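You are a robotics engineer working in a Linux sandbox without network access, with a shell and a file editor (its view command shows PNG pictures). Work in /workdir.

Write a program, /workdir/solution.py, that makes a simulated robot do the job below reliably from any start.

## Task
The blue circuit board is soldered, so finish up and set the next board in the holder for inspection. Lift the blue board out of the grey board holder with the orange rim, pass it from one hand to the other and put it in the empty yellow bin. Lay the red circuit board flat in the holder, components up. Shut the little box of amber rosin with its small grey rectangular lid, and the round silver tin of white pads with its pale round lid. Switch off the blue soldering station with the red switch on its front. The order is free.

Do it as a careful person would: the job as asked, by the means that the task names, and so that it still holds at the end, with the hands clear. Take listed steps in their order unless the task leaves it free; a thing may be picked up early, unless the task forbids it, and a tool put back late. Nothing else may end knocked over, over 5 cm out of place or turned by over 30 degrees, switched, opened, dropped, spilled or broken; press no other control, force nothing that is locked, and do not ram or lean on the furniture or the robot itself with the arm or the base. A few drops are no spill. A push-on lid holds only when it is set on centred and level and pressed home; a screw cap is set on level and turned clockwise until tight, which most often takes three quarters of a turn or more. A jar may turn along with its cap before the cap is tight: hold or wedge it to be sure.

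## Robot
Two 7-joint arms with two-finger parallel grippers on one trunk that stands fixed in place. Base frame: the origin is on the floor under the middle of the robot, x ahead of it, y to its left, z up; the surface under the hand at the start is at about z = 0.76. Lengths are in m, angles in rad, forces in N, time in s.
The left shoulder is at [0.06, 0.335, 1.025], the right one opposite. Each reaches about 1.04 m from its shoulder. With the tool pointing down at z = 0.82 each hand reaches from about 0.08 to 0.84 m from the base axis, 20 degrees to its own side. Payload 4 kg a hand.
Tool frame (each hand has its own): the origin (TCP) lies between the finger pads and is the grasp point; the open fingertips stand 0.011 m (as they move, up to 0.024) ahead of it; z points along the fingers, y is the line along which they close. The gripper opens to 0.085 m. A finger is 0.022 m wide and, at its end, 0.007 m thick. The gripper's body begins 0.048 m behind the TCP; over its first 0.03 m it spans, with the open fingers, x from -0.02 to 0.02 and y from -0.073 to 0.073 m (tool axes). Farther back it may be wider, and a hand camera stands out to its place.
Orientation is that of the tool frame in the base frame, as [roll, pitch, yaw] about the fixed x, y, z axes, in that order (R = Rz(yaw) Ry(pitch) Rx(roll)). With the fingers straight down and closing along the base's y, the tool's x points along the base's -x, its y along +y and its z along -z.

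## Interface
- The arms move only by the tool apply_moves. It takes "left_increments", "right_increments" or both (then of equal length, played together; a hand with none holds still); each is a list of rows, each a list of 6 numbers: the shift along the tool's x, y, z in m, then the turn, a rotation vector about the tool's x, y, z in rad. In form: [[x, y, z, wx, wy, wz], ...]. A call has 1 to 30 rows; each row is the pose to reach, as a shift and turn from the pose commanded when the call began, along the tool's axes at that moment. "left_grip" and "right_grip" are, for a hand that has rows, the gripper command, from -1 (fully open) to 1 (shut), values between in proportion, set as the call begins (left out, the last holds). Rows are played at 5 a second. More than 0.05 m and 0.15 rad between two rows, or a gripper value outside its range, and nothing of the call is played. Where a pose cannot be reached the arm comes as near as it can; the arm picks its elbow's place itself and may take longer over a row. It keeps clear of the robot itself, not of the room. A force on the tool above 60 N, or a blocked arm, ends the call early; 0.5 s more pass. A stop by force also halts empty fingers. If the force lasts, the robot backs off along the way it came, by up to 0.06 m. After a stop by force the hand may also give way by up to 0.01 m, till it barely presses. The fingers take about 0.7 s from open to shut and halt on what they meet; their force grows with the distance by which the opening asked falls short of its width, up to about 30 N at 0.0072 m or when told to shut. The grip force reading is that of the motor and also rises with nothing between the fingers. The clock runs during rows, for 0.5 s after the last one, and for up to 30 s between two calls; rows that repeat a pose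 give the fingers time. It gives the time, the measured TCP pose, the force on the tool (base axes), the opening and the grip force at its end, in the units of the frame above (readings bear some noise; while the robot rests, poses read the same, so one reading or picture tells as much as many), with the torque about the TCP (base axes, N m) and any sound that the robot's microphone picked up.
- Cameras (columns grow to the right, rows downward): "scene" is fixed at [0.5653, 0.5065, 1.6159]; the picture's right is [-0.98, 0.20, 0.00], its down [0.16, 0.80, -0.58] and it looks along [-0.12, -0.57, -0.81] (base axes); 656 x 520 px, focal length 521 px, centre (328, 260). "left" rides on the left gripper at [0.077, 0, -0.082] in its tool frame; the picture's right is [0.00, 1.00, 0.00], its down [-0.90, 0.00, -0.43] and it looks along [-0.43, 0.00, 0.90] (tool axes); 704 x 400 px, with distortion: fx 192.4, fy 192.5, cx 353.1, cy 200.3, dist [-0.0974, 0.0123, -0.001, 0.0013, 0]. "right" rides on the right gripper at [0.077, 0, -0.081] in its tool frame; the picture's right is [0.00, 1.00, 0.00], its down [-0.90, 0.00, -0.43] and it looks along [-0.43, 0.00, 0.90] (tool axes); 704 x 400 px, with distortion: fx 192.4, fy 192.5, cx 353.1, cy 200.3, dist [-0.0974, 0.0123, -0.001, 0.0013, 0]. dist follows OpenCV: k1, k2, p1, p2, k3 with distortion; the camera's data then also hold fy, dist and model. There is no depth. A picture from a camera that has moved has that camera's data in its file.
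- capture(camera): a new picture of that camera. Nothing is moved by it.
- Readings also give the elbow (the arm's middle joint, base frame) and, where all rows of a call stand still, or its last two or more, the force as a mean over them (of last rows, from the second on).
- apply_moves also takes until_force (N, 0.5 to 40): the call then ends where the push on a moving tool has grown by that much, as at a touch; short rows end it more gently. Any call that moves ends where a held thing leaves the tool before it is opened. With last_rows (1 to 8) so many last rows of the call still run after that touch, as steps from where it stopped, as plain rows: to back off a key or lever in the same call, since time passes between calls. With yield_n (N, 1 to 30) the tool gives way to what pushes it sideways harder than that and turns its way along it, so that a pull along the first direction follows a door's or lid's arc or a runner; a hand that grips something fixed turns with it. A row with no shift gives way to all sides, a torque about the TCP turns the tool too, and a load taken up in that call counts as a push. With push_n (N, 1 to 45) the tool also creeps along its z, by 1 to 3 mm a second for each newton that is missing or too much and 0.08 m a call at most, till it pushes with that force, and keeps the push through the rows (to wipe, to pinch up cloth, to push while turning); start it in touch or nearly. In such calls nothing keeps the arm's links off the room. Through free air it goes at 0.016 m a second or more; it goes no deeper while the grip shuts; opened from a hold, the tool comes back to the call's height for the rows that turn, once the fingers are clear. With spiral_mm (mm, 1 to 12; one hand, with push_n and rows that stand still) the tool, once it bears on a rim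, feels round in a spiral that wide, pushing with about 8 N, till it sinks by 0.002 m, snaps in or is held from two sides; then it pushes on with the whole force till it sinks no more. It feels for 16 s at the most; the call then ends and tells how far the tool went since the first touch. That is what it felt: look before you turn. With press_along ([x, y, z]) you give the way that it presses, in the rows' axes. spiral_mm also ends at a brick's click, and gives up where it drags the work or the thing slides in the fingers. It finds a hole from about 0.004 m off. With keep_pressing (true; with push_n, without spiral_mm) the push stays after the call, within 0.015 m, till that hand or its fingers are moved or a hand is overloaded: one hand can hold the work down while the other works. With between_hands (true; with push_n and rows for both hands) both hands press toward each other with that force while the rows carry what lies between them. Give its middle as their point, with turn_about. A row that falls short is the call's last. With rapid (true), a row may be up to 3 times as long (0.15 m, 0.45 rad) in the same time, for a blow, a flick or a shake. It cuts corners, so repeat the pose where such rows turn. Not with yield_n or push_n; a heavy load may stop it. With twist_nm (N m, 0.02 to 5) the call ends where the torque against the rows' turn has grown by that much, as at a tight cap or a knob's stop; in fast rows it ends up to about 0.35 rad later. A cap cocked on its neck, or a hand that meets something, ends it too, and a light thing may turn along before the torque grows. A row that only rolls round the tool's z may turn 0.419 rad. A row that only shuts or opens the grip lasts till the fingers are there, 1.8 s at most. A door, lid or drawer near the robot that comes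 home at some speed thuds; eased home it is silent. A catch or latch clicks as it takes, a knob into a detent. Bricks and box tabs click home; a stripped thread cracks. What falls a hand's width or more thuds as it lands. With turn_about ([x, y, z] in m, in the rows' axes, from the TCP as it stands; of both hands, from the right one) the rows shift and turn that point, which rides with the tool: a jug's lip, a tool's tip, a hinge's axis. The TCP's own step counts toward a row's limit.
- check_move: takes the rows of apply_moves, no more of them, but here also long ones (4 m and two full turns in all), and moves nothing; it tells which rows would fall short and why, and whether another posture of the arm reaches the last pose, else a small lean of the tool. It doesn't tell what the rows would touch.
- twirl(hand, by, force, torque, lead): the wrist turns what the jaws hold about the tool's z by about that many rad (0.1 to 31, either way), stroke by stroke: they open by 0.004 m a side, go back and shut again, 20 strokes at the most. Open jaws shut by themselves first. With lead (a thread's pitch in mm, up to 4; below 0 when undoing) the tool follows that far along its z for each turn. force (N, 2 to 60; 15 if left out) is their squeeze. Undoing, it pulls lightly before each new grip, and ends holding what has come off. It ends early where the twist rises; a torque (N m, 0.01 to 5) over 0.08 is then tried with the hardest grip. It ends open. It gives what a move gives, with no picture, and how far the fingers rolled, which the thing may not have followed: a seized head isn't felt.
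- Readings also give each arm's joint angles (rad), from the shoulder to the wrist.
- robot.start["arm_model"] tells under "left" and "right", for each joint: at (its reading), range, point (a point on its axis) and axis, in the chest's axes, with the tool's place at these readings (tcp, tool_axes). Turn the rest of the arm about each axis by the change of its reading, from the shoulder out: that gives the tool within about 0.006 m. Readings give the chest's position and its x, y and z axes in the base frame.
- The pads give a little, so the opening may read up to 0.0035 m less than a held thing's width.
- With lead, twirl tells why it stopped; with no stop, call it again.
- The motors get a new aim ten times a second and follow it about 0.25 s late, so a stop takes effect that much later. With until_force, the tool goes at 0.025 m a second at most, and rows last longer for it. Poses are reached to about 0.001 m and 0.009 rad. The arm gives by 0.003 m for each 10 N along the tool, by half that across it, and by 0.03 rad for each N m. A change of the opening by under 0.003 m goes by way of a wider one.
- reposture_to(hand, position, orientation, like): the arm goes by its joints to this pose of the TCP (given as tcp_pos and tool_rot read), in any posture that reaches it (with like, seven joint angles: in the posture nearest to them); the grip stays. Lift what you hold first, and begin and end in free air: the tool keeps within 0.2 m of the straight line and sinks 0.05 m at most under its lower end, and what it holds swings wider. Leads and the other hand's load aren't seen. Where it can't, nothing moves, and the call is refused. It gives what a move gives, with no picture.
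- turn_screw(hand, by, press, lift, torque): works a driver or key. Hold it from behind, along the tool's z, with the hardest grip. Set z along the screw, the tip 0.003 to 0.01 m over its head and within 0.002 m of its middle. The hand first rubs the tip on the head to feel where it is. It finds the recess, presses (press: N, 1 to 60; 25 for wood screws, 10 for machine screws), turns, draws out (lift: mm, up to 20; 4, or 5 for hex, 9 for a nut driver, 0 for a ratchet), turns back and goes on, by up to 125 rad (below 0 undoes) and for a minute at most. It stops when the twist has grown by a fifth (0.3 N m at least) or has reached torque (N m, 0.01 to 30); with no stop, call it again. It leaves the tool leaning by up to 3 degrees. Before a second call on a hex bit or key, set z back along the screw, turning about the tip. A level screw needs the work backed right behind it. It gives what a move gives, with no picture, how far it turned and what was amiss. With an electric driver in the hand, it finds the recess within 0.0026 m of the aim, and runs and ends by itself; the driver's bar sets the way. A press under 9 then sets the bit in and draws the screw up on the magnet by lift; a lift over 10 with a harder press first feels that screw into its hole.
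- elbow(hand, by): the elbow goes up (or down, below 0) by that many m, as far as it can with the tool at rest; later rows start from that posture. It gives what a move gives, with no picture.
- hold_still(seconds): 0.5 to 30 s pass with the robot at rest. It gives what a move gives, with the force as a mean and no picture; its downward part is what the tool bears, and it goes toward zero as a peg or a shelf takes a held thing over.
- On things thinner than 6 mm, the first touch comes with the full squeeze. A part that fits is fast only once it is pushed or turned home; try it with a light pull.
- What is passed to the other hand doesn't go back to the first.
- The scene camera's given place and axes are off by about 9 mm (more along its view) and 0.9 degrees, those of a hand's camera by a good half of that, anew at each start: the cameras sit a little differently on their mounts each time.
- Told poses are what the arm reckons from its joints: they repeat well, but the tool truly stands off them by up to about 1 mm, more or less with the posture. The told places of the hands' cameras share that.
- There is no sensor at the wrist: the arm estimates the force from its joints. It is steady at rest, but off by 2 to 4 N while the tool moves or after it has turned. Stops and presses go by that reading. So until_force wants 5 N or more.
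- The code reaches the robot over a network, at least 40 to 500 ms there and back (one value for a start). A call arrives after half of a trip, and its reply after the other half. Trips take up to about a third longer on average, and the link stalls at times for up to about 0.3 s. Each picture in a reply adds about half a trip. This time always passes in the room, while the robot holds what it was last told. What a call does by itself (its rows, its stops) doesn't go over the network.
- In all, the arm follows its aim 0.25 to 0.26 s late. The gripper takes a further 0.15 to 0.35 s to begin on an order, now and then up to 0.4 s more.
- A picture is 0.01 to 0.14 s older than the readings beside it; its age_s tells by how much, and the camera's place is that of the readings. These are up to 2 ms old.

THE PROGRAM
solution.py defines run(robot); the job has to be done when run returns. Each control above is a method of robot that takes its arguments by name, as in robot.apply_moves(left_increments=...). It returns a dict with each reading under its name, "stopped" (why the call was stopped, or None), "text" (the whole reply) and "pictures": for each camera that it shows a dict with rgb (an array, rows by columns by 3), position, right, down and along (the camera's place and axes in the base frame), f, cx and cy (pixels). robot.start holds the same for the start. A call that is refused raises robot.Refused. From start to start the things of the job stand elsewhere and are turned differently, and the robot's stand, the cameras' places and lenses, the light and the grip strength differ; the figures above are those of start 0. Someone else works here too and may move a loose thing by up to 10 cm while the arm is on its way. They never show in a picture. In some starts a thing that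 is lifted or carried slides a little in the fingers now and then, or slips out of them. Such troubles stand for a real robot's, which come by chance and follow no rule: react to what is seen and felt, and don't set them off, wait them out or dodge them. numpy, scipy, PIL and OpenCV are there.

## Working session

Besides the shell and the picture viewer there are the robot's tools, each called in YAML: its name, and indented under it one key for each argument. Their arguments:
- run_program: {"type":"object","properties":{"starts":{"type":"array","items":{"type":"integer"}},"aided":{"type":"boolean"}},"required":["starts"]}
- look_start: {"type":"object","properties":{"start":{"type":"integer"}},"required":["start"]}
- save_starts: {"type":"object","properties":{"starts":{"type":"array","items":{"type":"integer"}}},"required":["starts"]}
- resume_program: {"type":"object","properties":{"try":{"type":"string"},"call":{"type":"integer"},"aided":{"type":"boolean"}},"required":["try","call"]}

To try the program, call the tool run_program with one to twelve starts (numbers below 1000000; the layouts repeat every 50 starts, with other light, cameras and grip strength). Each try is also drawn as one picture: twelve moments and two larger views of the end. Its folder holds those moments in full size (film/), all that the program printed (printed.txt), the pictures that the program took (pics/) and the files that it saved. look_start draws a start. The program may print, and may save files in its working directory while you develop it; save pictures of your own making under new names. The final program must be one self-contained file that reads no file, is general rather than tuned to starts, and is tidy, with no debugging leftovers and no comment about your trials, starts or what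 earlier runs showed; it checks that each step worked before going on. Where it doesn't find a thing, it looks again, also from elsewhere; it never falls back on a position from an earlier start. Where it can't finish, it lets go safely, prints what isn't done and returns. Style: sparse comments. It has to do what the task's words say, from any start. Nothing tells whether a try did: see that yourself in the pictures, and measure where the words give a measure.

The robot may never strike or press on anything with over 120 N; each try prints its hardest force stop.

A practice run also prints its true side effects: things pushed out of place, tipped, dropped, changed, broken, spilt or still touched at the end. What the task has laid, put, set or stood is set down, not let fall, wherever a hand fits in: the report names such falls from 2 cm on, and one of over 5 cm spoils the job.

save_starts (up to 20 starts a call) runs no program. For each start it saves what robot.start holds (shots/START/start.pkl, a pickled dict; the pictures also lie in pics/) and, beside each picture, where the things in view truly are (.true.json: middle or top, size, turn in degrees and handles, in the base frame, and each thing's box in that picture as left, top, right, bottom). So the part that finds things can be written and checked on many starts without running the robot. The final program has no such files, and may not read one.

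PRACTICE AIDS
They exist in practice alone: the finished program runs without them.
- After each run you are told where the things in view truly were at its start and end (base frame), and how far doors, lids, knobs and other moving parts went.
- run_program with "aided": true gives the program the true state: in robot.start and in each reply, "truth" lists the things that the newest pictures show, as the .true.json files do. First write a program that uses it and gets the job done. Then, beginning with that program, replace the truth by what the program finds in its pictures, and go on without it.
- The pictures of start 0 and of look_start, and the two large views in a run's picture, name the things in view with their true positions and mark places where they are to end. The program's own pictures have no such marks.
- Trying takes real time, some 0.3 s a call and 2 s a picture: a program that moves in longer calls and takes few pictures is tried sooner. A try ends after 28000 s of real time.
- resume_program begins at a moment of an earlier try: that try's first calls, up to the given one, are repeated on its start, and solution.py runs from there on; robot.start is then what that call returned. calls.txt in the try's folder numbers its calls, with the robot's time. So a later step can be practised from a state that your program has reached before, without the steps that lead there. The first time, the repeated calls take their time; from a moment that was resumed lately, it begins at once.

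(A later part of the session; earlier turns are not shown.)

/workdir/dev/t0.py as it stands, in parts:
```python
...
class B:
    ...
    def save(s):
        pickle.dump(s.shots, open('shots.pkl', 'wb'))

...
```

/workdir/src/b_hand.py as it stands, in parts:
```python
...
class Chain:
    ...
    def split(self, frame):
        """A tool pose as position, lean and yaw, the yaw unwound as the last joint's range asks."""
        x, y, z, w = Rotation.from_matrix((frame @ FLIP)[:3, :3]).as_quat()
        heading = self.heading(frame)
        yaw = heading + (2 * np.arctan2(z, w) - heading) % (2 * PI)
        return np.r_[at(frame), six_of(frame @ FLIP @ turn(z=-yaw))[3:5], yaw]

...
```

```bash
cd /workdir && tail -25 runs/041_start40/calls.txt | cut -c1-220; cat runs/041_start40/pics/352_right.json; for s in 40 41 42 43 44 45 46 47 48 49; do echo $s $(ls runs/041_start$s/pics/*.png | wc -l) $(ls runs/041_start$s/pics/*.png | tail -3 | xargs -n1 basename); done; grep -n "^def \|^class \|^    def " solution.py
```

```text
287 560.6 s reposture_to
288 562.7 s reposture_to
289 564.0 s apply_moves
290 564.4 s capture
291 566.1 s apply_moves
292 567.4 s reposture_to
293 568.7 s apply_moves
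294 570.3 s apply_moves
295 572.2 s apply_moves
296 574.3 s apply_moves
297 577.2 s apply_moves
298 579.7 s apply_moves
299 582.1 s apply_moves
300 583.8 s apply_moves
301 585.5 s apply_moves
302 586.8 s reposture_to
303 588.7 s apply_moves
304 589.1 s capture
305 591.0 s reposture_to
306 592.4 s apply_moves
307 592.9 s capture
308 594.6 s apply_moves
309 596.4 s reposture_to
310 598.4 s reposture_to
311 600.5 s reposture_to
{"position": [0.6166, -0.1855, 0.9717], "right": [0.9549, -0.2972, 0.0002], "down": [-0.2686, -0.8629, 0.4282], "along": [-0.1271, -0.4088, -0.9037], "f": 192.4, "cx": 353.1, "cy": 200.3, "fy": 192.5, "dist": [-0.0974, 0.0123, -0.001, 0.0013, 0], "model": "radial", "age_s": 0.038}40 52 334_right.png 349_right.png 352_right.png
41 66 491_right.png 505_right.png 508_right.png
42 53 369_right.png 383_right.png 386_right.png
43 52 328_right.png 341_right.png 344_right.png
44 56 377_right.png 391_right.png 394_right.png
45 52 338_right.png 352_right.png 356_right.png
46 74 541_right.png 558_right.png 561_right.png
47 56 371_right.png 385_right.png 388_right.png
48 52 341_right.png 354_right.png 357_right.png
49 55 341_right.png 353_right.png 356_right.png
20:class Setback(Exception):
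26:def shift(x=0.0, y=0.0, z=0.0):
32:def turn(x=0.0, y=0.0, z=0.0):
38:def nudge(six):
42:def six_of(frame):
46:def at(frame, points=(0.0, 0.0, 0.0)):
50:def wrap(angle):
54:def bearing(vector):
58:def yaw_of(frame):
62:def down(position, yaw, tilt=0.0, roll=0.0):
67:def at_height(frame, z):
71:def backed(frame, distance):
76:def tip(width):
83:def finger_points(width, side):
93:def hand_points(width):
105:class Chain:
108:    def __init__(self, model, chest):
118:    def forward(self, angles):
127:    def heading(self, frame):
130:    def split(self, frame):
137:    def solve(self, frame):
153:    def unwinding(self, angles, goal):
163:class Hand:
164:    def __init__(self, robot, side, readings):
176:    def pose(self):
182:    def width(self):
186:    def angles(self):
190:    def load_points(self):
193:    def call(self, control, **arguments):
202:    def play(self, frames, opening=None, **options):
215:    def is_at(self, frame, within):
219:    def line(self, goal, step, swing=0.13, begin=None):
226:    def move(self, goal, step=0.03, opening=None, swing=0.13):
234:    def settle(self, goal):
242:    def feel(self, goal, force=5, step=0.002):
246:    def land(self, goal, beyond):
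252:    def grip(self, opening):
256:    def press(self, force):
259:    def take_posture(self, goal, angles):
270:    def reposture(self, goal, stray):
278:    def swing(self, goal):
284:    def reaches(self, *frames):
290:class View:
293:    def __init__(self, hand, picture):
305:    def take_mount(self):
314:    def hide(self, points):
319:    def project(self, points):
330:    def detail(self, points):
334:    def rays(self, pixels):
342:def sample(image, pixels):
346:def grid(plane, half, cell):
351:def fuse(views, points, feature):
361:def calibrate(views):
383:    def misses(mount):
401:class Thing:
409:    def __init__(self, name, size, top, hue=None, skirt=None, body=None, sure=0.8, straight=(0.8, 0.8)):
417:    def outline(self, count):
427:    def strength(self, rgb):
434:    def strength_in_glare(self, rgb):
437:    def likeness(self, rgb):
442:    def distance(self, pose, points):
451:class Binned(Thing):
454:    def strength_in_glare(self, rgb):
458:class Faceted(Thing):
461:    def strength_in_glare(self, rgb):
491:def scan(views, thing, plane, half, count=5):
500:    def seen_at(offsets):
517:def find_edges(view, thing, pose, span):
547:def fit(views, thing, guess, slack=LYING, held=False):
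555:    def misses(six):
559:    def cost(six):
574:def lid_in_fingers(view, lid, held):
590:    def contrast(x):
597:def best_views(views, pose):
599:    def worth(view):
606:def search(views, thing, plane, half, slack=LYING):
613:def capacitor(board):
617:def right_way_round(views, thing, pose):
619:    def paleness(spot, half):
622:    def mark(frame):
630:def find_monitor(views):
670:class Bench:
671:    def __init__(self, robot):
676:    def rise(self, hand, z):
683:    def untwist(self, hand):
693:    def park(self, hand):
701:    def use(self, hand):
705:    def hand_for(self, *things):
712:    def clearance(self, frames, width, ignore=(), load=np.zeros((0, 3))):
721:    def travel(self, hand, goal, opening=None):
732:    def carry(self, hand, goal):
750:    def look(self, hand):
753:    def masked(self, view):
763:    def note_monitor(self, views):
770:    def survey(self, hand):
786:    def in_bin(self, pose):
789:    def fits_in_bin(self, points):
794:    def recognise(self, views, thing, middle, half, askew=False):
817:    def whereabouts(self, thing):
827:    def viewpoints(self, hand, spot, yaw):
838:    def inspect(self, hand, spot, yaw=None):
845:    def locate(self, hand, thing, yaw=None):
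862:    def choose(self, hand, frames, width, ignore=(), extra=None):
876:    def pick(self, hand, thing, grips, opening, width, costs=None):
907:    def check_load(self, hand):
915:    def measure_load(self, hand, view):
931:    def let_go(self, hand):
937:    def put_back(self, hand):
950:def slanted(x, z, tilt, width):
955:def canted(angle):
960:class Fetcher(Bench):
963:    def __init__(self, robot):
967:    def monitor_corner(self):
972:    def skimming(self, hand, frame, least=0.029):
977:    def glide(self, hand, goal, ignore=()):
1010:    def peer(self, hand):
1030:    def slanted_grip(self, hand, thing, margin):
1053:    def scoop(self, hand, thing):
1086:    def grip_flats(self, hand, frame):
1101:    def lay_down(self, hand, pose):
1110:    def stroke(self, hand):
1147:    def rake(self, hand):
1157:    def borrow_driver(self, hand):
1162:    def return_driver(self):
1169:    def move_ashtray(self, hand, spot):
1186:    def bare_spot(self, hand):
1200:    def free_hands(self):
1208:    def tidy_up(self):
1214:    def fetch_rosin(self):
1239:class Job(Fetcher):
1240:    def __init__(self, robot):
1245:    def take_stock(self):
1257:    def switch_off(self):
1287:    def pick_board(self, hand, board, tilts=(0.0,)):
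1295:    def pass_blue_board(self):
1329:    def pose_in_bin(self, hand):
1343:    def bin_blue_board(self):
1363:    def confirm(self, hand, target):
1376:    def lean_red_board(self, hand):
1397:    def peek_pose(self, hand, above):
1409:    def seat_red_board(self):
1448:    def lid_grips(self, hand, vessel, lid):
1458:    def shut(self, vessel, lid, seat):
1490:    def shut_tin(self):
1493:    def rosin_in_the_open(self):
1497:    def shut_rosin(self):
1506:    def stand_back(self):
1510:    def attempt(self, step, task):
1529:def run(robot):
```

```bash
cd /workdir && sed -n 1195,1538p solution.py
```

```text
            room = self.clearance([pose @ inv(hand.held), upright], 0.05, (ROSIN,))
            if room > 0.012 and hand.reaches(shift(0.03) @ upright):
                return pose
        raise Setback("there is no free spot for the rosin box")

    def free_hands(self):
        for hand in self.hands:
            if hand.load is ROSIN:
                self.lay_down(hand, self.bare_spot(hand))
            elif hand.load not in (None, DRIVER):
                self.put_back(hand)
        self.return_driver()

    def tidy_up(self):
        self.free_hands()
        if self.ashtray_home is not None:
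            self.move_ashtray(self.use(self.right), self.ashtray_home)
            self.ashtray_home = None

    def fetch_rosin(self):
        hand = self.use(self.right)
        if self.rosin_home is None:
            self.rosin_home = at(self.places[ROSIN])
        for _ in range(14):
            if self.slanted_grip(hand, ROSIN, 0.006 if hand.load else 0.003):
                break
            corner = self.monitor_corner()
            aside = at(corner, (-0.058, -0.278, 0))
            behind_ashtray = at(inv(corner) @ self.places[ROSIN])[1] < -0.1
            if not hand.load and behind_ashtray and norm(at(self.whereabouts(ASHTRAY)) - aside) > 0.015:
                self.ashtray_home = at(self.places[ASHTRAY]) if self.ashtray_home is None else self.ashtray_home
                self.move_ashtray(hand, aside)
            self.borrow_driver(hand)
            self.rake(hand)
        self.return_driver()
        self.scoop(hand, ROSIN)
        self.lay_down(hand, self.bare_spot(hand))


# ---------------------------------------------------------------- the job

LID_OFFSETS = np.array([(0, 0), (0, 0), (1, 0), (-1, 0), (0, 1), (0, -1)]) * 0.0015


class Job(Fetcher):
    def __init__(self, robot):
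        super().__init__(robot)
        self.passed = False
        self.tries = self.misses = 0

    def take_stock(self):
        for hand in (self.right, self.left):
            self.park(hand)
            if not hand.survey:
                self.survey(hand)
        views = self.left.survey + self.right.survey
        for thing in (STATION, HOLDER, BLUE, RED, BIN, TIN, TIN_LID, ROSIN, ROSIN_LID, CARTON, DRIVER):
            self.recognise(views, thing, *WHOLE_BENCH)
        self.note_monitor(views)
        if MONITOR in self.places:
            self.recognise(views, ASHTRAY, at(self.places[FOOT], (-0.05, 0, 0))[:2], 0.12)

    def switch_off(self):
        station = self.whereabouts(STATION)
        hand = self.use(self.left)
        station = station @ turn(z=PI if station[0, 0] < 0 else 0)
        front = station @ shift(0.002 - STATION.half[0], 0, 0.045) @ turn(y=-PI / 2)

        def look_at_front(sideways):
            self.travel(hand, station @ down((-0.15, sideways, 0.09), PI, -1.0), 0.085)
            return self.look(hand)

        def glow(view):
            display = grid(front @ shift(0.025), (0.012, 0.035), 0.001)
            return np.mean(fuse([view], display, lambda rgb: rgb[..., 0] - rgb[..., 2]) > 60)

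        views = [look_at_front(sideways) for sideways in (0.02, -0.04)]
        if self.tries and glow(views[-1]) < 0.02:
            return
        switch, share = search(views, SWITCH, front @ shift(-0.012), (0.008, 0.045), MOUNTED)
        if share < SWITCH.sure:
            raise Setback("the red switch could not be made out")
        off_side = at(switch, (0, 0, SWITCH.top)) - (0, 0, 0.006)
        touch = down(off_side, yaw_of(station) + PI, -0.9) @ shift(-0.011, 0, -tip(0))
        inward = station[:3, 0]
        hand.move(shift(*-0.04 * inward) @ shift(z=0.02) @ touch, opening=0)
        hand.move(shift(*-0.012 * inward) @ touch)
        hand.feel(shift(*0.012 * inward) @ touch, min(8 + 3 * self.tries, 14), 0.001)
        hand.play(hand.line(shift(*-0.05 * inward) @ shift(z=0.02) @ touch, 0.015))
        if glow(look_at_front(-0.04)) > 0.02:
            raise Setback("the station's display is still lit")

    def pick_board(self, hand, board, tilts=(0.0,)):
        """Take a board by its capacitor, best with the fingers closing toward the board's middle."""
        spot = capacitor(board)
        ways = [(swing, tilt) for tilt in tilts for swing in np.arange(24) * PI / 12]
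        grips = [down(spot + (0, 0, 0.004 + 0.005 * abs(tilt)), bearing(spot) + PI / 2 + swing, tilt)
                 @ shift(-0.006 * np.sign(tilt), 0, -tip(0.008)) for swing, tilt in ways]
        self.pick(hand, board, grips, 0.018, 0.008, [abs(np.sin(swing)) + 10 * abs(tilt) for swing, tilt in ways])

    def pass_blue_board(self):
        giver, taker = self.use(self.right), self.left
        if not giver.load:
            self.pick_board(giver, BLUE, (0.0, 0.15, -0.15, 0.3, -0.3))
        take = down((0.022, 0, 0.001), 0, -0.95) @ shift(z=-0.009)
        short = shift(z=-0.06)
        options = []
        for z, x, y, yaw in itertools.product((0.045, 0.065, 0.085), (0.42, 0.49), (0.03, -0.03, -0.09),
                                              (1.57, 2.0, 1.2)):
            board = shift(x, y, TABLE + z) @ turn(z=yaw)
            below = min(thing.distance(pose, (x, y, TABLE)) for thing, pose in self.places.items() if thing is not BLUE)
            options.append((z - 0.2 * min(below, 0.06) + 0.002 * abs(yaw - 1.57), board))
        board = next((board for _, board in sorted(options, key=lambda option: option[0])
                      if self.clearance([board @ take, board @ take @ short], 0.07, (BLUE,)) > 0.008
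                      and giver.reaches(board @ inv(giver.held))
                      and taker.reaches(board @ take, board @ take @ short)), None)
        if board is None:
            raise Setback("there is no room to pass the blue board")
        self.carry(giver, board @ inv(giver.held))
        self.measure_load(giver, self.look(giver))
        self.travel(taker, giver.pose @ giver.held @ take @ short, 0.068)
        self.measure_load(giver, self.look(giver))
        board = giver.pose @ giver.held
        seen, share = fit([self.look(taker)], BLUE, board, (0.002, 0.002, 0.0005, 0.002, 0.002, 0.01))
        board = seen if share > BLUE.sure else board
        if taker.feel(board @ take, 8, 0.005) or abs(taker.grip(0) - 2 * BLUE.half[1]) > 0.004:
            taker.grip(0.068)
            taker.move(taker.aim @ short)
            raise Setback("the second hand did not get the blue board")
        taker.load, taker.held, taker.held_width = BLUE, inv(taker.pose) @ board, taker.width
        self.passed = True
        self.let_go(giver)
        giver.move(shift(*-0.08 * board[:3, 0]) @ shift(z=0.03) @ giver.aim)

    def pose_in_bin(self, hand):
        """The tool pose that brings the board to the bin's floor as level as the walls allow."""
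        floor = self.whereabouts(BIN) @ shift(z=BIN_FLOOR)
        corners = at(hand.held, np.array([(x, y, 0) for x in (-1, 1) for y in (-1, 1)]) * (*BLUE.half, 0))
        shape = np.vstack([hand_points(hand.width + 0.011), corners])
        yaws = [skew + quarter * PI / 2 for skew in (0, 0.3, -0.3, 0.6, -0.6) for quarter in range(4)]
        for pitch, along, yaw in itertools.product(np.arange(0, 1.0, 0.05), (0, -0.02, -0.035), yaws):
            frame = turn(z=yaw) @ shift(along) @ turn(y=-pitch) @ inv(hand.held)
            frame = floor @ shift(z=-at(frame, corners)[:, 2].min()) @ frame
            if self.fits_in_bin(at(frame, shape)) and hand.reaches(frame, shift(z=0.08) @ frame):
                return frame
        self.put_back(hand)
        raise Setback("the hand does not fit into the bin with this grip")

    def bin_blue_board(self):
        if not self.passed:
            self.pass_blue_board()
        hand = self.use(self.left)
        if not hand.load:
            self.pick_board(hand, BLUE)
        self.carry(hand, shift(z=0.068) @ self.pose_in_bin(hand))
        self.confirm(hand, BIN)
        goal = self.pose_in_bin(hand)
        self.carry(hand, shift(z=0.068) @ goal)
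        if not hand.feel(shift(z=0.008) @ goal, 9, 0.005):
            hand.land(goal, 0.006)
        if not self.check_load(hand) or hand.pose[2, 3] > goal[2, 3] + 0.01:
            raise Setback("the blue board was not brought to the bin's floor")
        self.let_go(hand)
        board, views = self.locate(hand, BLUE)
        self.recognise(views, BIN, at(board)[:2], 0.13)
        if not self.in_bin(board):
            raise Setback("the blue board is not in the bin")

    def confirm(self, hand, target):
        """One picture before setting down: how the load sits, and where its target stands now."""
        view = self.look(hand)
        self.measure_load(hand, view)
        view.hide(at(view.tool, hand.load_points))
        pose, share = fit([view], target, self.places[target])
        if share < 0.85 * target.sure:
            if self.recognise([view], target, at(pose)[:2], 0.13) is None:
                self.locate(hand, target)
            raise Setback(f"the {target.name} is no longer where it was")
        self.places[target] = pose
        return pose

    def lean_red_board(self, hand):
        """Set the board down with one long edge in the pocket and the other on the rim."""
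        leaning = shift(0, 0.0028 - RED.half[1], BED) @ turn(x=0.1) @ shift(y=RED.half[1])
        if not hand.load:
            self.pick_board(hand, RED)
        ways = [turn(z=yaw) @ leaning for yaw in (0, PI)]
        holder = self.whereabouts(HOLDER)
        index = self.choose(hand, [holder @ way @ inv(hand.held) for way in ways], 0.02, (RED, HOLDER))
        if index is None:
            self.put_back(hand)
            raise Setback("the holder cannot be reached with this grip")
        self.carry(hand, self.peek_pose(hand, shift(z=0.026) @ holder @ ways[index] @ inv(hand.held)))
        holder = self.confirm(hand, HOLDER)
        self.carry(hand, shift(z=0.016) @ holder @ ways[index] @ inv(hand.held))
        self.measure_load(hand, self.look(hand))
        goal = holder @ ways[index] @ inv(hand.held)
        hand.settle(shift(z=0.01) @ goal)
        hand.land(shift(z=-0.01) @ hand.aim, 0.002)
        if self.check_load(hand):
            self.let_go(hand)

    def peek_pose(self, hand, above):
        """A pose near `above`, still well over the bench, in which the load does not hide what is under that pose."""
        yaw = hand.chain.split(above)[5]
        reach = 2 * hand.load.half[1] + 0.008
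        front = min(pose[0, 3] for pose in self.places.values())
        for swing in (0, 0.6, -0.6, 1.2, -1.2, 1.6, -1.6):
            frame = shift(*at(turn(z=yaw + swing), (reach, 0, 0))) @ above
            room = self.clearance([frame], hand.width, (hand.load,), hand.load_points)
            if frame[0, 3] > front and room > 0.007 and hand.reaches(frame):
                return frame
        return shift(*at(turn(z=yaw), (0.02, 0, 0.07))) @ above

    def seat_red_board(self):
        if HOLDER.distance(self.whereabouts(HOLDER), at(self.whereabouts(BLUE))) < 0.005:
            raise Setback("the holder is not empty")
        hand = self.hand_for(RED, HOLDER)
        if hand.load or HOLDER.distance(self.places[HOLDER], at(self.places[RED])) > 0.005:
            self.lean_red_board(hand)
        fingers = [down((0, 0, tip(0)), yaw) for yaw in (0, PI)]
        index = self.choose(hand, [shift(z=0.04) @ self.places[HOLDER] @ frame for frame in fingers], 0, (RED, HOLDER))
        yaw = yaw_of(self.places[HOLDER]) + PI * (index or 0)
        holder, views = self.locate(hand, HOLDER, yaw)
        board, share = search(views, RED, holder @ shift(z=BED + 0.002), 0.02, ASKEW)
        lies = inv(holder) @ board if share > 0.4 else None
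        if lies is None or abs(lies[0, 3]) > 0.0065 or abs(lies[1, 3]) > 0.009 or abs(lies[1, 0]) > 0.15:
            self.lean_red_board(hand)
            raise Setback("the red board lay askew on the holder")
        side = np.sign(lies[1, 3] - 0.03 * lies[1, 2])
        yaw = yaw_of(holder) + PI * round(wrap(yaw - yaw_of(holder)) / PI)

        def fingertips(y, z):
            return down(at(holder, (lies[0, 3], side * (y + 0.007), z + tip(0))), yaw)

        edge = RED.half[1] + abs(lies[1, 3])
        self.travel(hand, fingertips(edge - 0.006, 0.028), 0)
        hand.feel(fingertips(edge - 0.006, 0.016), step=0.001)
        level = max(hand.pose[2, 3] - tip(0) - holder[2, 3] - 0.0011, 0.0192)
        hand.move(fingertips(edge + 0.004, level + 0.004))
        hand.move(fingertips(edge + 0.004, level), 0.002)
        hand.feel(fingertips(RED.half[1] - 0.003, level), 8, 0.001)
        hand.move(fingertips(0.007, 0.028))
        hand.feel(fingertips(0.007, 0.010), 10, 0.0015)
        height = hand.pose[2, 3] - tip(0) - holder[2, 3]
        self.rise(hand, SAFE)
        if height > BED + RED.top + 0.002:
            raise Setback("the red board still rests on the rim")
        holder, views = self.locate(hand, HOLDER, yaw)
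        board, share = fit(views, RED, holder @ shift(lies[0, 3], 0, BED))
        if share < 0.4 or abs(at(inv(holder) @ board)[1]) > 0.0015:
            raise Setback("the red board is not seen in the pocket")

    def lid_grips(self, hand, vessel, lid):
        """The grips on the lid that leave the hand room above the vessel, and their width."""
        if lid.round:
            return [down((0, 0, tip(0.063)), yaw) for yaw in np.arange(16) * PI / 8], 0.063
        widths = (0.017, 0.034) * 2
        grips = [down((0, 0, tip(width)), quarter * PI / 2) for quarter, width in enumerate(widths)]
        rim = self.places[vessel] @ shift(z=vessel.top)
        index = self.choose(hand, [rim @ grip for grip in grips], 0.04, (vessel, lid))
        return ([], 0) if index is None else (grips[index % 2::2], widths[index])

    def shut(self, vessel, lid, seat):
        """Set the lid on, centred and level, and press until it snaps home."""
        hand = self.hand_for(vessel, lid)
        if not hand.load:
            grips, width = self.lid_grips(hand, vessel, lid)
            if not grips:
                raise Setback(f"there is no room above the {vessel.name}")
            self.pick(hand, lid, grips, width + 0.01, width)
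        ways = [turn(z=yaw) @ shift(z=seat) for yaw in np.arange(0, 2 * PI, PI / 8 if lid.round else PI)]
        frames = [self.places[vessel] @ way @ inv(hand.held) for way in ways]
        toward_edge = [lid.round * max(0.0, 0.3 + frame[0, 0]) for frame in frames]
        index = self.choose(hand, frames, hand.width + 0.011, (vessel, lid), toward_edge)
        if index is None:
            self.put_back(hand)
            raise Setback(f"the {vessel.name} cannot be reached with this grip")
        self.carry(hand, self.peek_pose(hand, shift(z=0.04 - seat) @ frames[index]))
        goal = self.confirm(hand, vessel) @ ways[index] @ inv(hand.held)
        self.carry(hand, shift(z=0.04 - seat) @ goal)
        hand.settle(shift(z=0.006) @ goal @ shift(*LID_OFFSETS[self.misses % len(LID_OFFSETS)]))
        hand.heard.clear()
        if not hand.feel(shift(z=-0.011) @ hand.aim, step=0.001) or not self.check_load(hand):
            raise Setback(f"the {lid.name} did not meet the {vessel.name}")
        hand.press(15)
        if not any("snap" in sound for sound in hand.heard):
            self.misses += 1
            hand.play(hand.line(shift(z=0.025) @ hand.aim, 0.005))
            raise Setback(f"the {lid.name} did not snap home")
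        self.let_go(hand)
        pose, share = fit(self.inspect(hand, at(self.places[vessel])), lid, self.places[vessel] @ shift(z=seat))
        if "pop" in hand.heard[-1] or share < 0.5 or norm((at(pose) - at(self.places[vessel]))[:2]) > 0.004:
            raise Setback(f"the {lid.name} is not seen on the {vessel.name}")

    def shut_tin(self):
        self.shut(TIN, TIN_LID, 0.023)

    def rosin_in_the_open(self):
        return (ROSIN in self.places and self.right.load is not ROSIN and self.driver_home is None
                and self.lid_grips(self.hand_for(ROSIN, ROSIN_LID), ROSIN, ROSIN_LID)[0])

    def shut_rosin(self):
        if not self.rosin_in_the_open():
            self.free_hands()
            self.peer(self.use(self.right))
            self.whereabouts(ROSIN)
            if not self.rosin_in_the_open():
                self.fetch_rosin()
        self.shut(ROSIN, ROSIN_LID, 0.013)

    def stand_back(self):
        for hand in self.hands:
            self.park(hand)

    def attempt(self, step, task):
        """Try a step until it has worked; if it will not, say so and free the hands."""
        self.misses = 0
        for self.tries in range(12):
            try:
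                return step()
            except Setback as setback:
                print(f"{task}: {setback}")
                for hand in self.hands:
                    self.check_load(hand)
        print("NOT DONE:", task)
        try:
            self.free_hands()
        except Setback:
            for hand in filter(self.check_load, self.hands):
                hand.land(at_height(hand.aim, TABLE), 0.0)
                self.let_go(hand)


def run(robot):
    job = Job(robot)
    job.attempt(job.take_stock, "look over the bench")
    job.attempt(job.switch_off, "switch off the soldering station")
    job.attempt(job.shut_tin, "shut the tin")
    job.attempt(job.bin_blue_board, "put the blue board in the bin")
    job.attempt(job.seat_red_board, "lay the red board in the holder")
    job.attempt(job.shut_rosin, "shut the rosin box")
    job.attempt(job.tidy_up, "put borrowed things back")
    job.attempt(job.stand_back, "take the hands away")
```

```bash
cd /workdir && cat > lidmont.py <<'EOF'
import sys,glob,json,numpy as np
from PIL import Image,ImageDraw
run=sys.argv[1]
dirs=sorted(glob.glob(f'runs/{run}_start*'),key=lambda d:int(d.split('start')[1]))
W=256
out=Image.new('RGB',(W*5,W*2*((len(dirs)+4)//5)))
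for i,d in enumerate(dirs):
    pics=sorted(glob.glob(d+'/pics/*.png'))[-2:]
    for j,p in enumerate(pics):
        im=Image.open(p).convert('RGB').crop((353-64,200-84,353+64,200+44)).resize((W,W),Image.LANCZOS)
        ImageDraw.Draw(im).text((3,3),d.split('_')[-1]+' '+p.split('/')[-1],fill=(255,255,0))
        out.paste(im,((i%5)*W,((i//5)*2+j)*W))
out.save('v/a.png')
EOF
python3 lidmont.py 041
```

```text
(no output)
```

View /workdir/v/a.png

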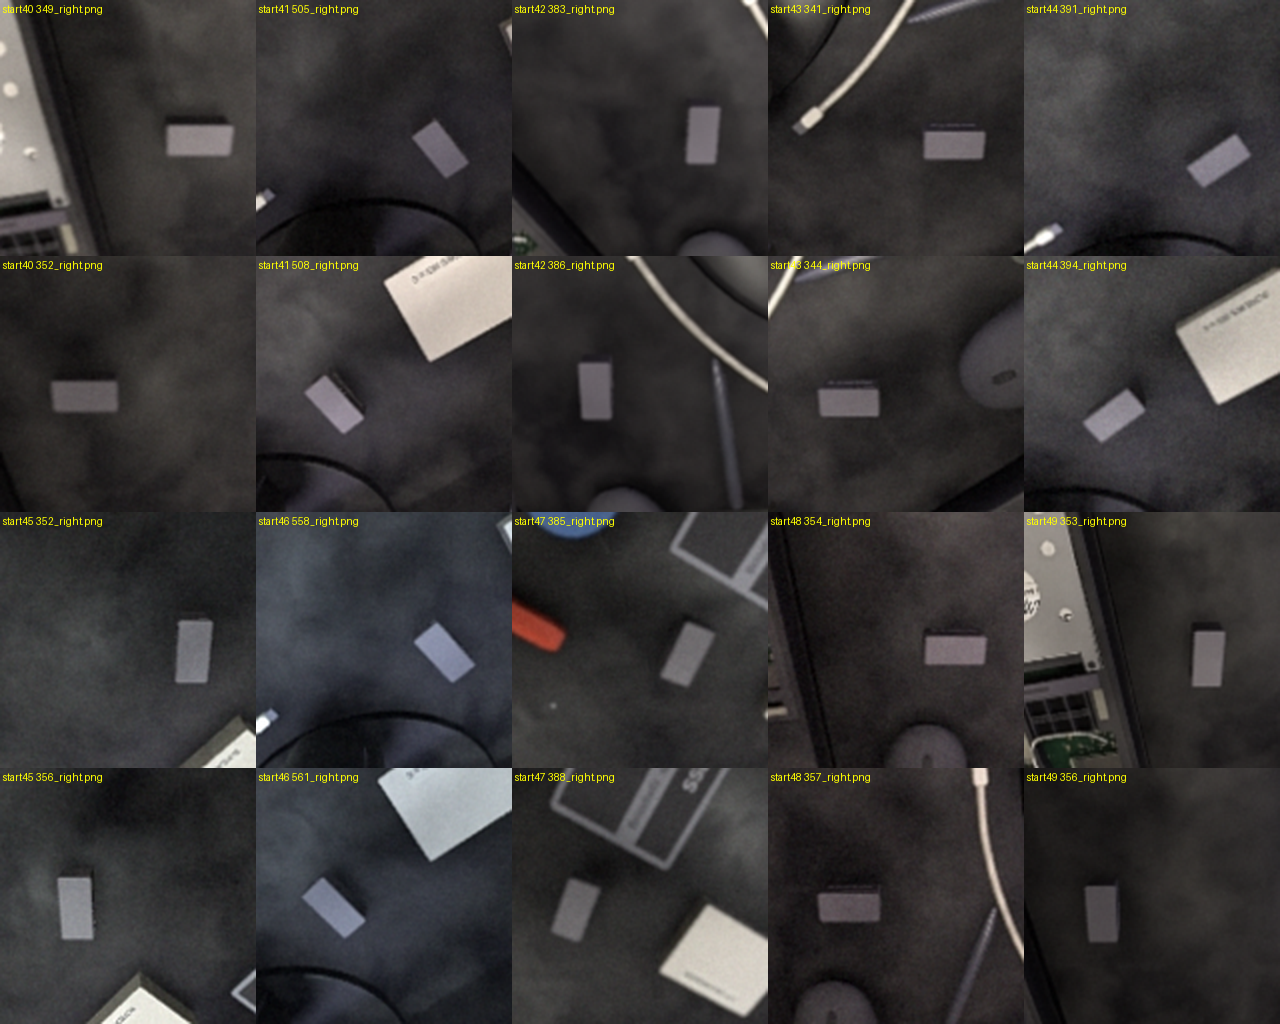

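```bash
cd /workdir && cat > endmont.py <<'EOF'
import sys,glob
from PIL import Image,ImageDraw
run=sys.argv[1]
dirs=sorted(glob.glob(f'runs/{run}_start*'),key=lambda d:int(d.split('start')[1]))
W,H=505,400
n=4
out=Image.new('RGB',(W*n,H*((len(dirs)+n-1)//n)))
for i,d in enumerate(dirs):
    p=sorted(glob.glob(d+'/film/*.png'))[int(sys.argv[2]) if len(sys.argv)>2 else -1]
    im=Image.open(p).convert('RGB').crop((67,0,572,400))
    ImageDraw.Draw(im).text((3,3),d.split('_')[-1]+' '+p.split('/')[-1],fill=(255,255,0))
    out.paste(im,((i%n)*W,(i//n)*H))
out.save('v/a.png')
EOF
python3 endmont.py 041
```

```text
(no output)
```

View /workdir/v/a.png

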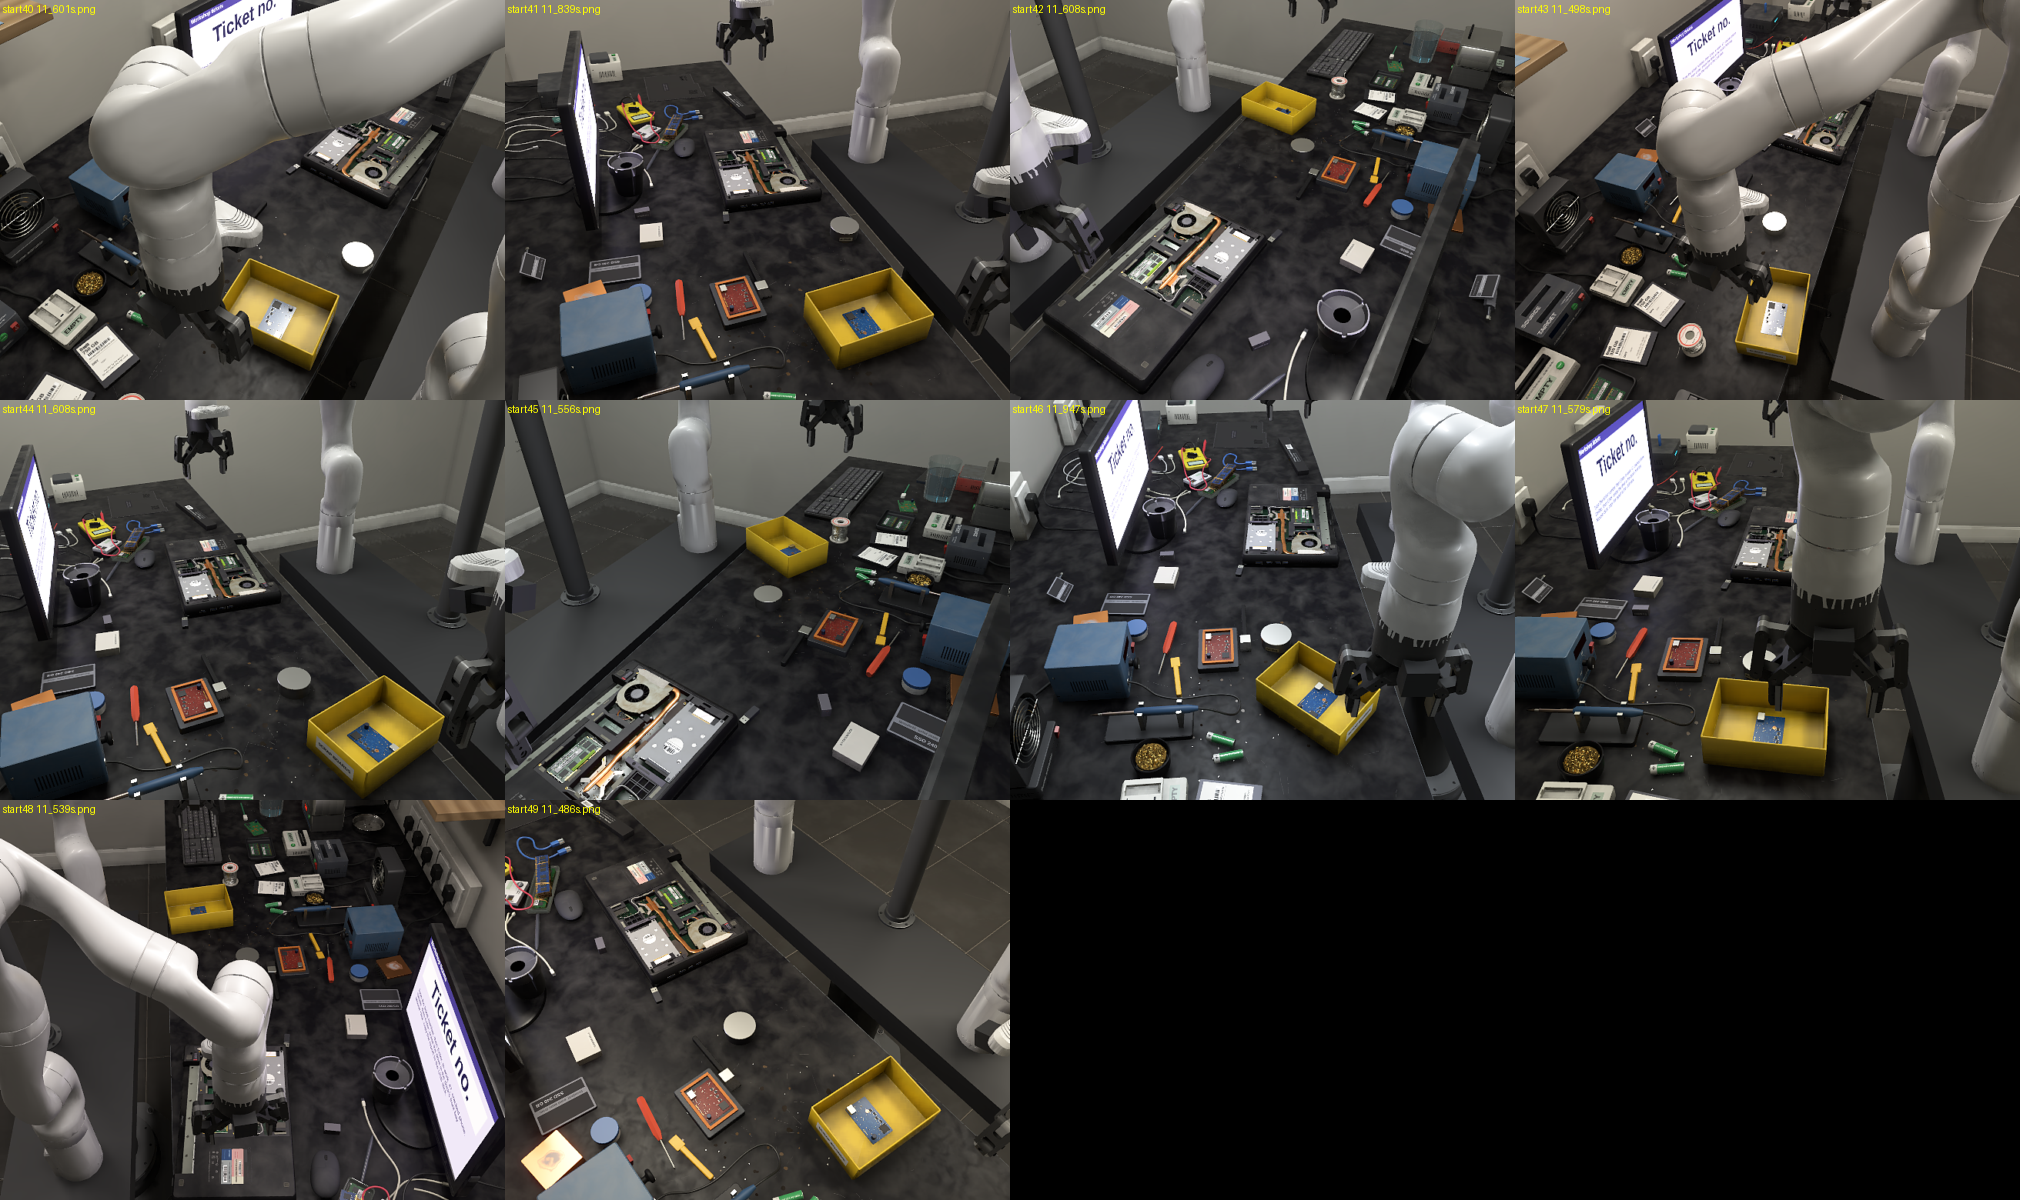

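run_program:
  starts: [250,251,253,254,256,258,261,264,265,266,269,272]

```text
start 250: the program ran to its end; ended at 617 s after 324 calls; force stops 0; side effects: none; picture: runs/042_start250/film.png
truly, at the start (base frame, m): blue power board middle [0.58, 0.07, 0.779], turned -90.0 degrees; yellow parts bin middle [0.324, 0.282, 0.79], turned 0.0 degrees; salvaged circuit board middle [0.366, -0.043, 0.765], turned 174.0 degrees; board holder bed top [0.58, 0.07, 0.774], turned -90.0 degrees; rosin box middle [0.562, -0.375, 0.766], turned 11.0 degrees; alcohol pad tin middle [0.448, 0.087, 0.771], turned 41.0 degrees; soldering station switch middle [0.743, 0.084, 0.803], turned to 12.0 degrees (shut -12.0, open 12.0); laptop fan wheel middle [0.349, -0.254, 0.785], turned to 0.0 degrees (shut 0.0, open 360.0); battery lock slider middle [0.309, -0.231, 0.791], slid to 0.0 (shut 0.0, open 0.003); drive caddy middle [0.467, -0.294, 0.785], turned -96.0 degrees; card reader middle [0.526, -0.19, 0.764], turned 77.0 degrees; memory module middle [0.354, -0.391, 0.786], turned -96.0 degrees; memory module middle [0.344, -0.39, 0.782], turned -96.0 degrees; laptop middle [0.383, -0.384, 0.78], turned -96.0 degrees; alcohol tin lid middle [0.32, 0.07, 0.761], turned -90.0 degrees; laptop lid middle [0.384, -0.384, 0.764], turned to -0.0 degrees (shut 0.0, open 130.0)
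truly, at the end (base frame, m): blue power board middle [0.324, 0.284, 0.769], turned 91.0 degrees; yellow parts bin middle [0.324, 0.282, 0.79], turned 0.0 degrees; salvaged circuit board middle [0.58, 0.071, 0.779], turned -90.0 degrees; board holder bed top [0.58, 0.07, 0.774], turned -90.0 degrees; rosin box middle [0.564, -0.375, 0.766], turned 11.0 degrees; alcohol pad tin middle [0.448, 0.087, 0.771], turned 41.0 degrees; soldering station switch middle [0.743, 0.084, 0.801], turned to -12.0 degrees (shut -12.0, open 12.0); memory module middle [0.354, -0.391, 0.786], turned -96.0 degrees; laptop middle [0.383, -0.384, 0.78], turned -96.0 degrees; memory module middle [0.344, -0.39, 0.782], turned -96.0 degrees; solder reel middle [0.45, 0.464, 0.793], turned -90.0 degrees; pad plus key middle [0.37, 0.55, 0.778], slid to -0.0 (shut 0.0, open 0.003); pad minus key middle [0.399, 0.55, 0.778], slid to -0.0 (shut 0.0, open 0.003); pad enter key middle [0.332, 0.55, 0.777], slid to -0.0 (shut 0.0, open 0.003); laptop lid middle [0.384, -0.384, 0.764], turned to -0.0 degrees (shut 0.0, open 130.0); pad zero key middle [0.322, 0.598, 0.776], slid to -0.0 (shut 0.0, open 0.003)
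truly, parts that move: soldering station switch turns from -12 (shut) to 12 (open) degrees: 12 at the start, -12 to 12 on the way, -12 at the end; laptop fan wheel turns from 0 (shut) to 360 (open) degrees: 0 at the start, 0 to 0 on the way, 0 at the end; battery lock slider slides from 0 (shut) to 3 (open) mm: 0 at the start, 0 to 0 on the way, 0 at the end; laptop lid turns from 0 (shut) to 130 (open) degrees: -0 at the start, -0 to -0 on the way, -0 at the end; mouse main button slides from 0 (shut) to 1 (open) mm: -0 at the start, -0 to -0 on the way, -0 at the end; mouse menu button slides from 0 (shut) to 1 (open) mm: -0 at the start, -0 to -0 on the way, -0 at the end; pad plus key slides from 0 (shut) to 3 (open) mm: -0 at the start, -0 to -0 on the way, -0 at the end; pad minus key slides from 0 (shut) to 3 (open) mm: -0 at the start, -0 to -0 on the way, -0 at the end

start 251: the program ran to its end; ended at 515 s after 321 calls; force stops 0; side effects: none; picture: runs/042_start251/film.png
truly, at the start (base frame, m): blue power board middle [0.58, 0.07, 0.779], turned -90.0 degrees; yellow parts bin middle [0.338, 0.214, 0.79], turned 64.0 degrees; salvaged circuit board middle [0.415, -0.046, 0.765], turned -75.0 degrees; board holder bed top [0.58, 0.07, 0.774], turned -90.0 degrees; rosin box middle [0.546, -0.115, 0.766], turned -34.0 degrees; alcohol pad tin middle [0.302, -0.083, 0.771], turned 78.0 degrees; soldering station switch middle [0.743, 0.084, 0.803], turned to 12.0 degrees (shut -12.0, open 12.0); drive caddy middle [0.466, -0.294, 0.785], turned -96.0 degrees; rechargeable cell middle [0.578, 0.281, 0.767], turned -113.0 degrees; card reader middle [0.526, -0.19, 0.764], turned 77.0 degrees; rechargeable cell middle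 [0.566, 0.314, 0.767], turned -82.0 degrees; laptop fan wheel middle [0.349, -0.254, 0.785], turned to 0.0 degrees (shut 0.0, open 360.0); soldering iron middle [0.706, 0.24, 0.803], turned -90.0 degrees; rosin box lid middle [0.59, -0.28, 0.762], turned -90.0 degrees; iron cord middle [0.62, 0.195, 0.771]; battery lock slider middle [0.309, -0.231, 0.791], slid to 0.0 (shut 0.0, open 0.003)
truly, at the end (base frame, m): blue power board middle [0.337, 0.213, 0.769], turned -115.0 degrees; yellow parts bin middle [0.338, 0.214, 0.79], turned 64.0 degrees; salvaged circuit board middle [0.58, 0.07, 0.779], turned -90.0 degrees; board holder bed top [0.58, 0.07, 0.774], turned -90.0 degrees; rosin box middle [0.547, -0.114, 0.766], turned -34.0 degrees; alcohol pad tin middle [0.302, -0.083, 0.771], turned 78.0 degrees; soldering station switch middle [0.743, 0.084, 0.801], turned to -12.0 degrees (shut -12.0, open 12.0); memory module middle [0.354, -0.391, 0.786], turned -96.0 degrees; laptop middle [0.383, -0.384, 0.78], turned -96.0 degrees; memory module middle [0.344, -0.39, 0.782], turned -96.0 degrees; solder reel middle [0.45, 0.463, 0.793], turned -90.0 degrees; laptop lid middle [0.384, -0.384, 0.764], turned to -0.0 degrees (shut 0.0, open 130.0); drive caddy middle [0.466, -0.294, 0.785], turned -96.0 degrees; mouse main button middle [0.542, -0.499, 0.779], slid to -0.0 (shut 0.0, open 0.001); laptop fan wheel middle [0.349, -0.254, 0.785], turned to 0.0 degrees (shut 0.0, open 360.0); mouse menu button middle [0.567, -0.504, 0.779], slid to -0.0 (shut 0.0, open 0.001)
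truly, parts that move: soldering station switch turns from -12 (shut) to 12 (open) degrees: 12 at the start, -12 to 12 on the way, -12 at the end; laptop fan wheel turns from 0 (shut) to 360 (open) degrees: 0 at the start, 0 to 0 on the way, 0 at the end; battery lock slider slides from 0 (shut) to 3 (open) mm: 0 at the start, 0 to 0 on the way, 0 at the end; laptop lid turns from 0 (shut) to 130 (open) degrees: -0 at the start, -0 to -0 on the way, -0 at the end; mouse main button slides from 0 (shut) to 1 (open) mm: -0 at the start, -0 to -0 on the way, -0 at the end; pad minus key slides from 0 (shut) to 3 (open) mm: -0 at the start, -0 to -0 on the way, -0 at the end; pad plus key slides from 0 (shut) to 3 (open) mm: -0 at the start, -0 to -0 on the way, -0 at the end; pad enter key slides from 0 (shut) to 3 (open) mm: -0 at the start, -0 to -0 on the way, -0 at the end

start 253: the program ran to its end; ended at 587 s after 324 calls; force stops 0; side effects: none; picture: runs/042_start253/film.png
truly, at the start (base frame, m): blue power board middle [0.58, 0.12, 0.779], turned -90.0 degrees; yellow parts bin middle [0.394, 0.326, 0.79], turned 175.0 degrees; salvaged circuit board middle [0.379, 0.033, 0.765], turned -77.0 degrees; board holder bed top [0.58, 0.12, 0.774], turned -90.0 degrees; rosin box middle [0.638, -0.089, 0.766], turned 88.0 degrees; alcohol pad tin middle [0.405, 0.155, 0.771], turned 124.0 degrees; soldering station switch middle [0.743, 0.134, 0.803], turned to 12.0 degrees (shut -12.0, open 12.0); card reader middle [0.526, -0.14, 0.764], turned 77.0 degrees; laptop fan wheel middle [0.349, -0.204, 0.785], turned to 0.0 degrees (shut 0.0, open 360.0); battery lock slider middle [0.309, -0.181, 0.791], slid to 0.0 (shut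 0.0, open 0.003); drive caddy middle [0.466, -0.244, 0.785], turned -96.0 degrees; rechargeable cell middle [0.578, 0.331, 0.767], turned -113.0 degrees; rechargeable cell middle [0.566, 0.364, 0.767], turned -82.0 degrees; dust brush middle [0.524, 0.058, 0.765], turned 90.0 degrees; iron cord middle [0.62, 0.245, 0.771]; soldering iron middle [0.706, 0.29, 0.803], turned -90.0 degrees
truly, at the end (base frame, m): blue power board middle [0.381, 0.295, 0.769], turned 68.0 degrees; yellow parts bin middle [0.394, 0.326, 0.79], turned 175.0 degrees; salvaged circuit board middle [0.58, 0.12, 0.779], turned 90.0 degrees; board holder bed top [0.58, 0.12, 0.774], turned -90.0 degrees; rosin box middle [0.64, -0.089, 0.766], turned 88.0 degrees; alcohol pad tin middle [0.405, 0.155, 0.771], turned 124.0 degrees; soldering station switch middle [0.743, 0.134, 0.801], turned to -12.0 degrees (shut -12.0, open 12.0); solder reel middle [0.45, 0.513, 0.793], turned -90.0 degrees; memory module middle [0.354, -0.341, 0.786], turned -96.0 degrees; laptop middle [0.383, -0.334, 0.78], turned -96.0 degrees; memory module middle [0.344, -0.34, 0.782], turned -96.0 degrees; pad plus key middle [0.37, 0.6, 0.778], slid to -0.0 (shut 0.0, open 0.003); pad minus key middle [0.399, 0.6, 0.778], slid to -0.0 (shut 0.0, open 0.003); pad enter key middle [0.332, 0.6, 0.777], slid to -0.0 (shut 0.0, open 0.003); laptop lid middle [0.384, -0.334, 0.764], turned to -0.0 degrees (shut 0.0, open 130.0); pad six key middle [0.361, 0.619, 0.777], slid to -0.0 (shut 0.0, open 0.003)
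truly, parts that move: soldering station switch turns from -12 (shut) to 12 (open) degrees: 12 at the start, -12 to 12 on the way, -12 at the end; laptop fan wheel turns from 0 (shut) to 360 (open) degrees: 0 at the start, 0 to 0 on the way, 0 at the end; battery lock slider slides from 0 (shut) to 3 (open) mm: 0 at the start, 0 to 0 on the way, 0 at the end; laptop lid turns from 0 (shut) to 130 (open) degrees: -0 at the start, -0 to -0 on the way, -0 at the end; mouse main button slides from 0 (shut) to 1 (open) mm: -0 at the start, -0 to -0 on the way, -0 at the end; mouse menu button slides from 0 (shut) to 1 (open) mm: -0 at the start, -0 to -0 on the way, -0 at the end; pad plus key slides from 0 (shut) to 3 (open) mm: -0 at the start, -0 to -0 on the way, -0 at the end; pad minus key slides from 0 (shut) to 3 (open) mm: -0 at the start, -0 to -0 on the way, -0 at the end

start 254: the program ran to its end; ended at 560 s after 325 calls; force stops 0; side effects: none; picture: runs/042_start254/film.png
truly, at the start (base frame, m): blue power board middle [0.58, 0.07, 0.779], turned -90.0 degrees; yellow parts bin middle [0.418, 0.254, 0.79], turned -12.0 degrees; salvaged circuit board middle [0.456, -0.042, 0.765], turned -36.0 degrees; board holder bed top [0.58, 0.07, 0.774], turned -90.0 degrees; rosin box middle [0.665, -0.079, 0.766], turned 38.0 degrees; alcohol pad tin middle [0.323, -0.012, 0.771], turned -21.0 degrees; soldering station switch middle [0.743, 0.084, 0.803], turned to 12.0 degrees (shut -12.0, open 12.0); rechargeable cell middle [0.566, 0.314, 0.767], turned -82.0 degrees; rechargeable cell middle [0.578, 0.281, 0.767], turned -113.0 degrees; soldering iron middle [0.706, 0.24, 0.803], turned -90.0 degrees; solder reel middle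 [0.45, 0.463, 0.793], turned -90.0 degrees; iron cord middle [0.62, 0.195, 0.771]; hard drive middle [0.568, 0.396, 0.764], turned -11.0 degrees; laptop fan wheel middle [0.349, -0.254, 0.785], turned to 0.0 degrees (shut 0.0, open 360.0); battery lock slider middle [0.309, -0.231, 0.791], slid to 0.0 (shut 0.0, open 0.003); drive caddy middle [0.466, -0.294, 0.785], turned -96.0 degrees
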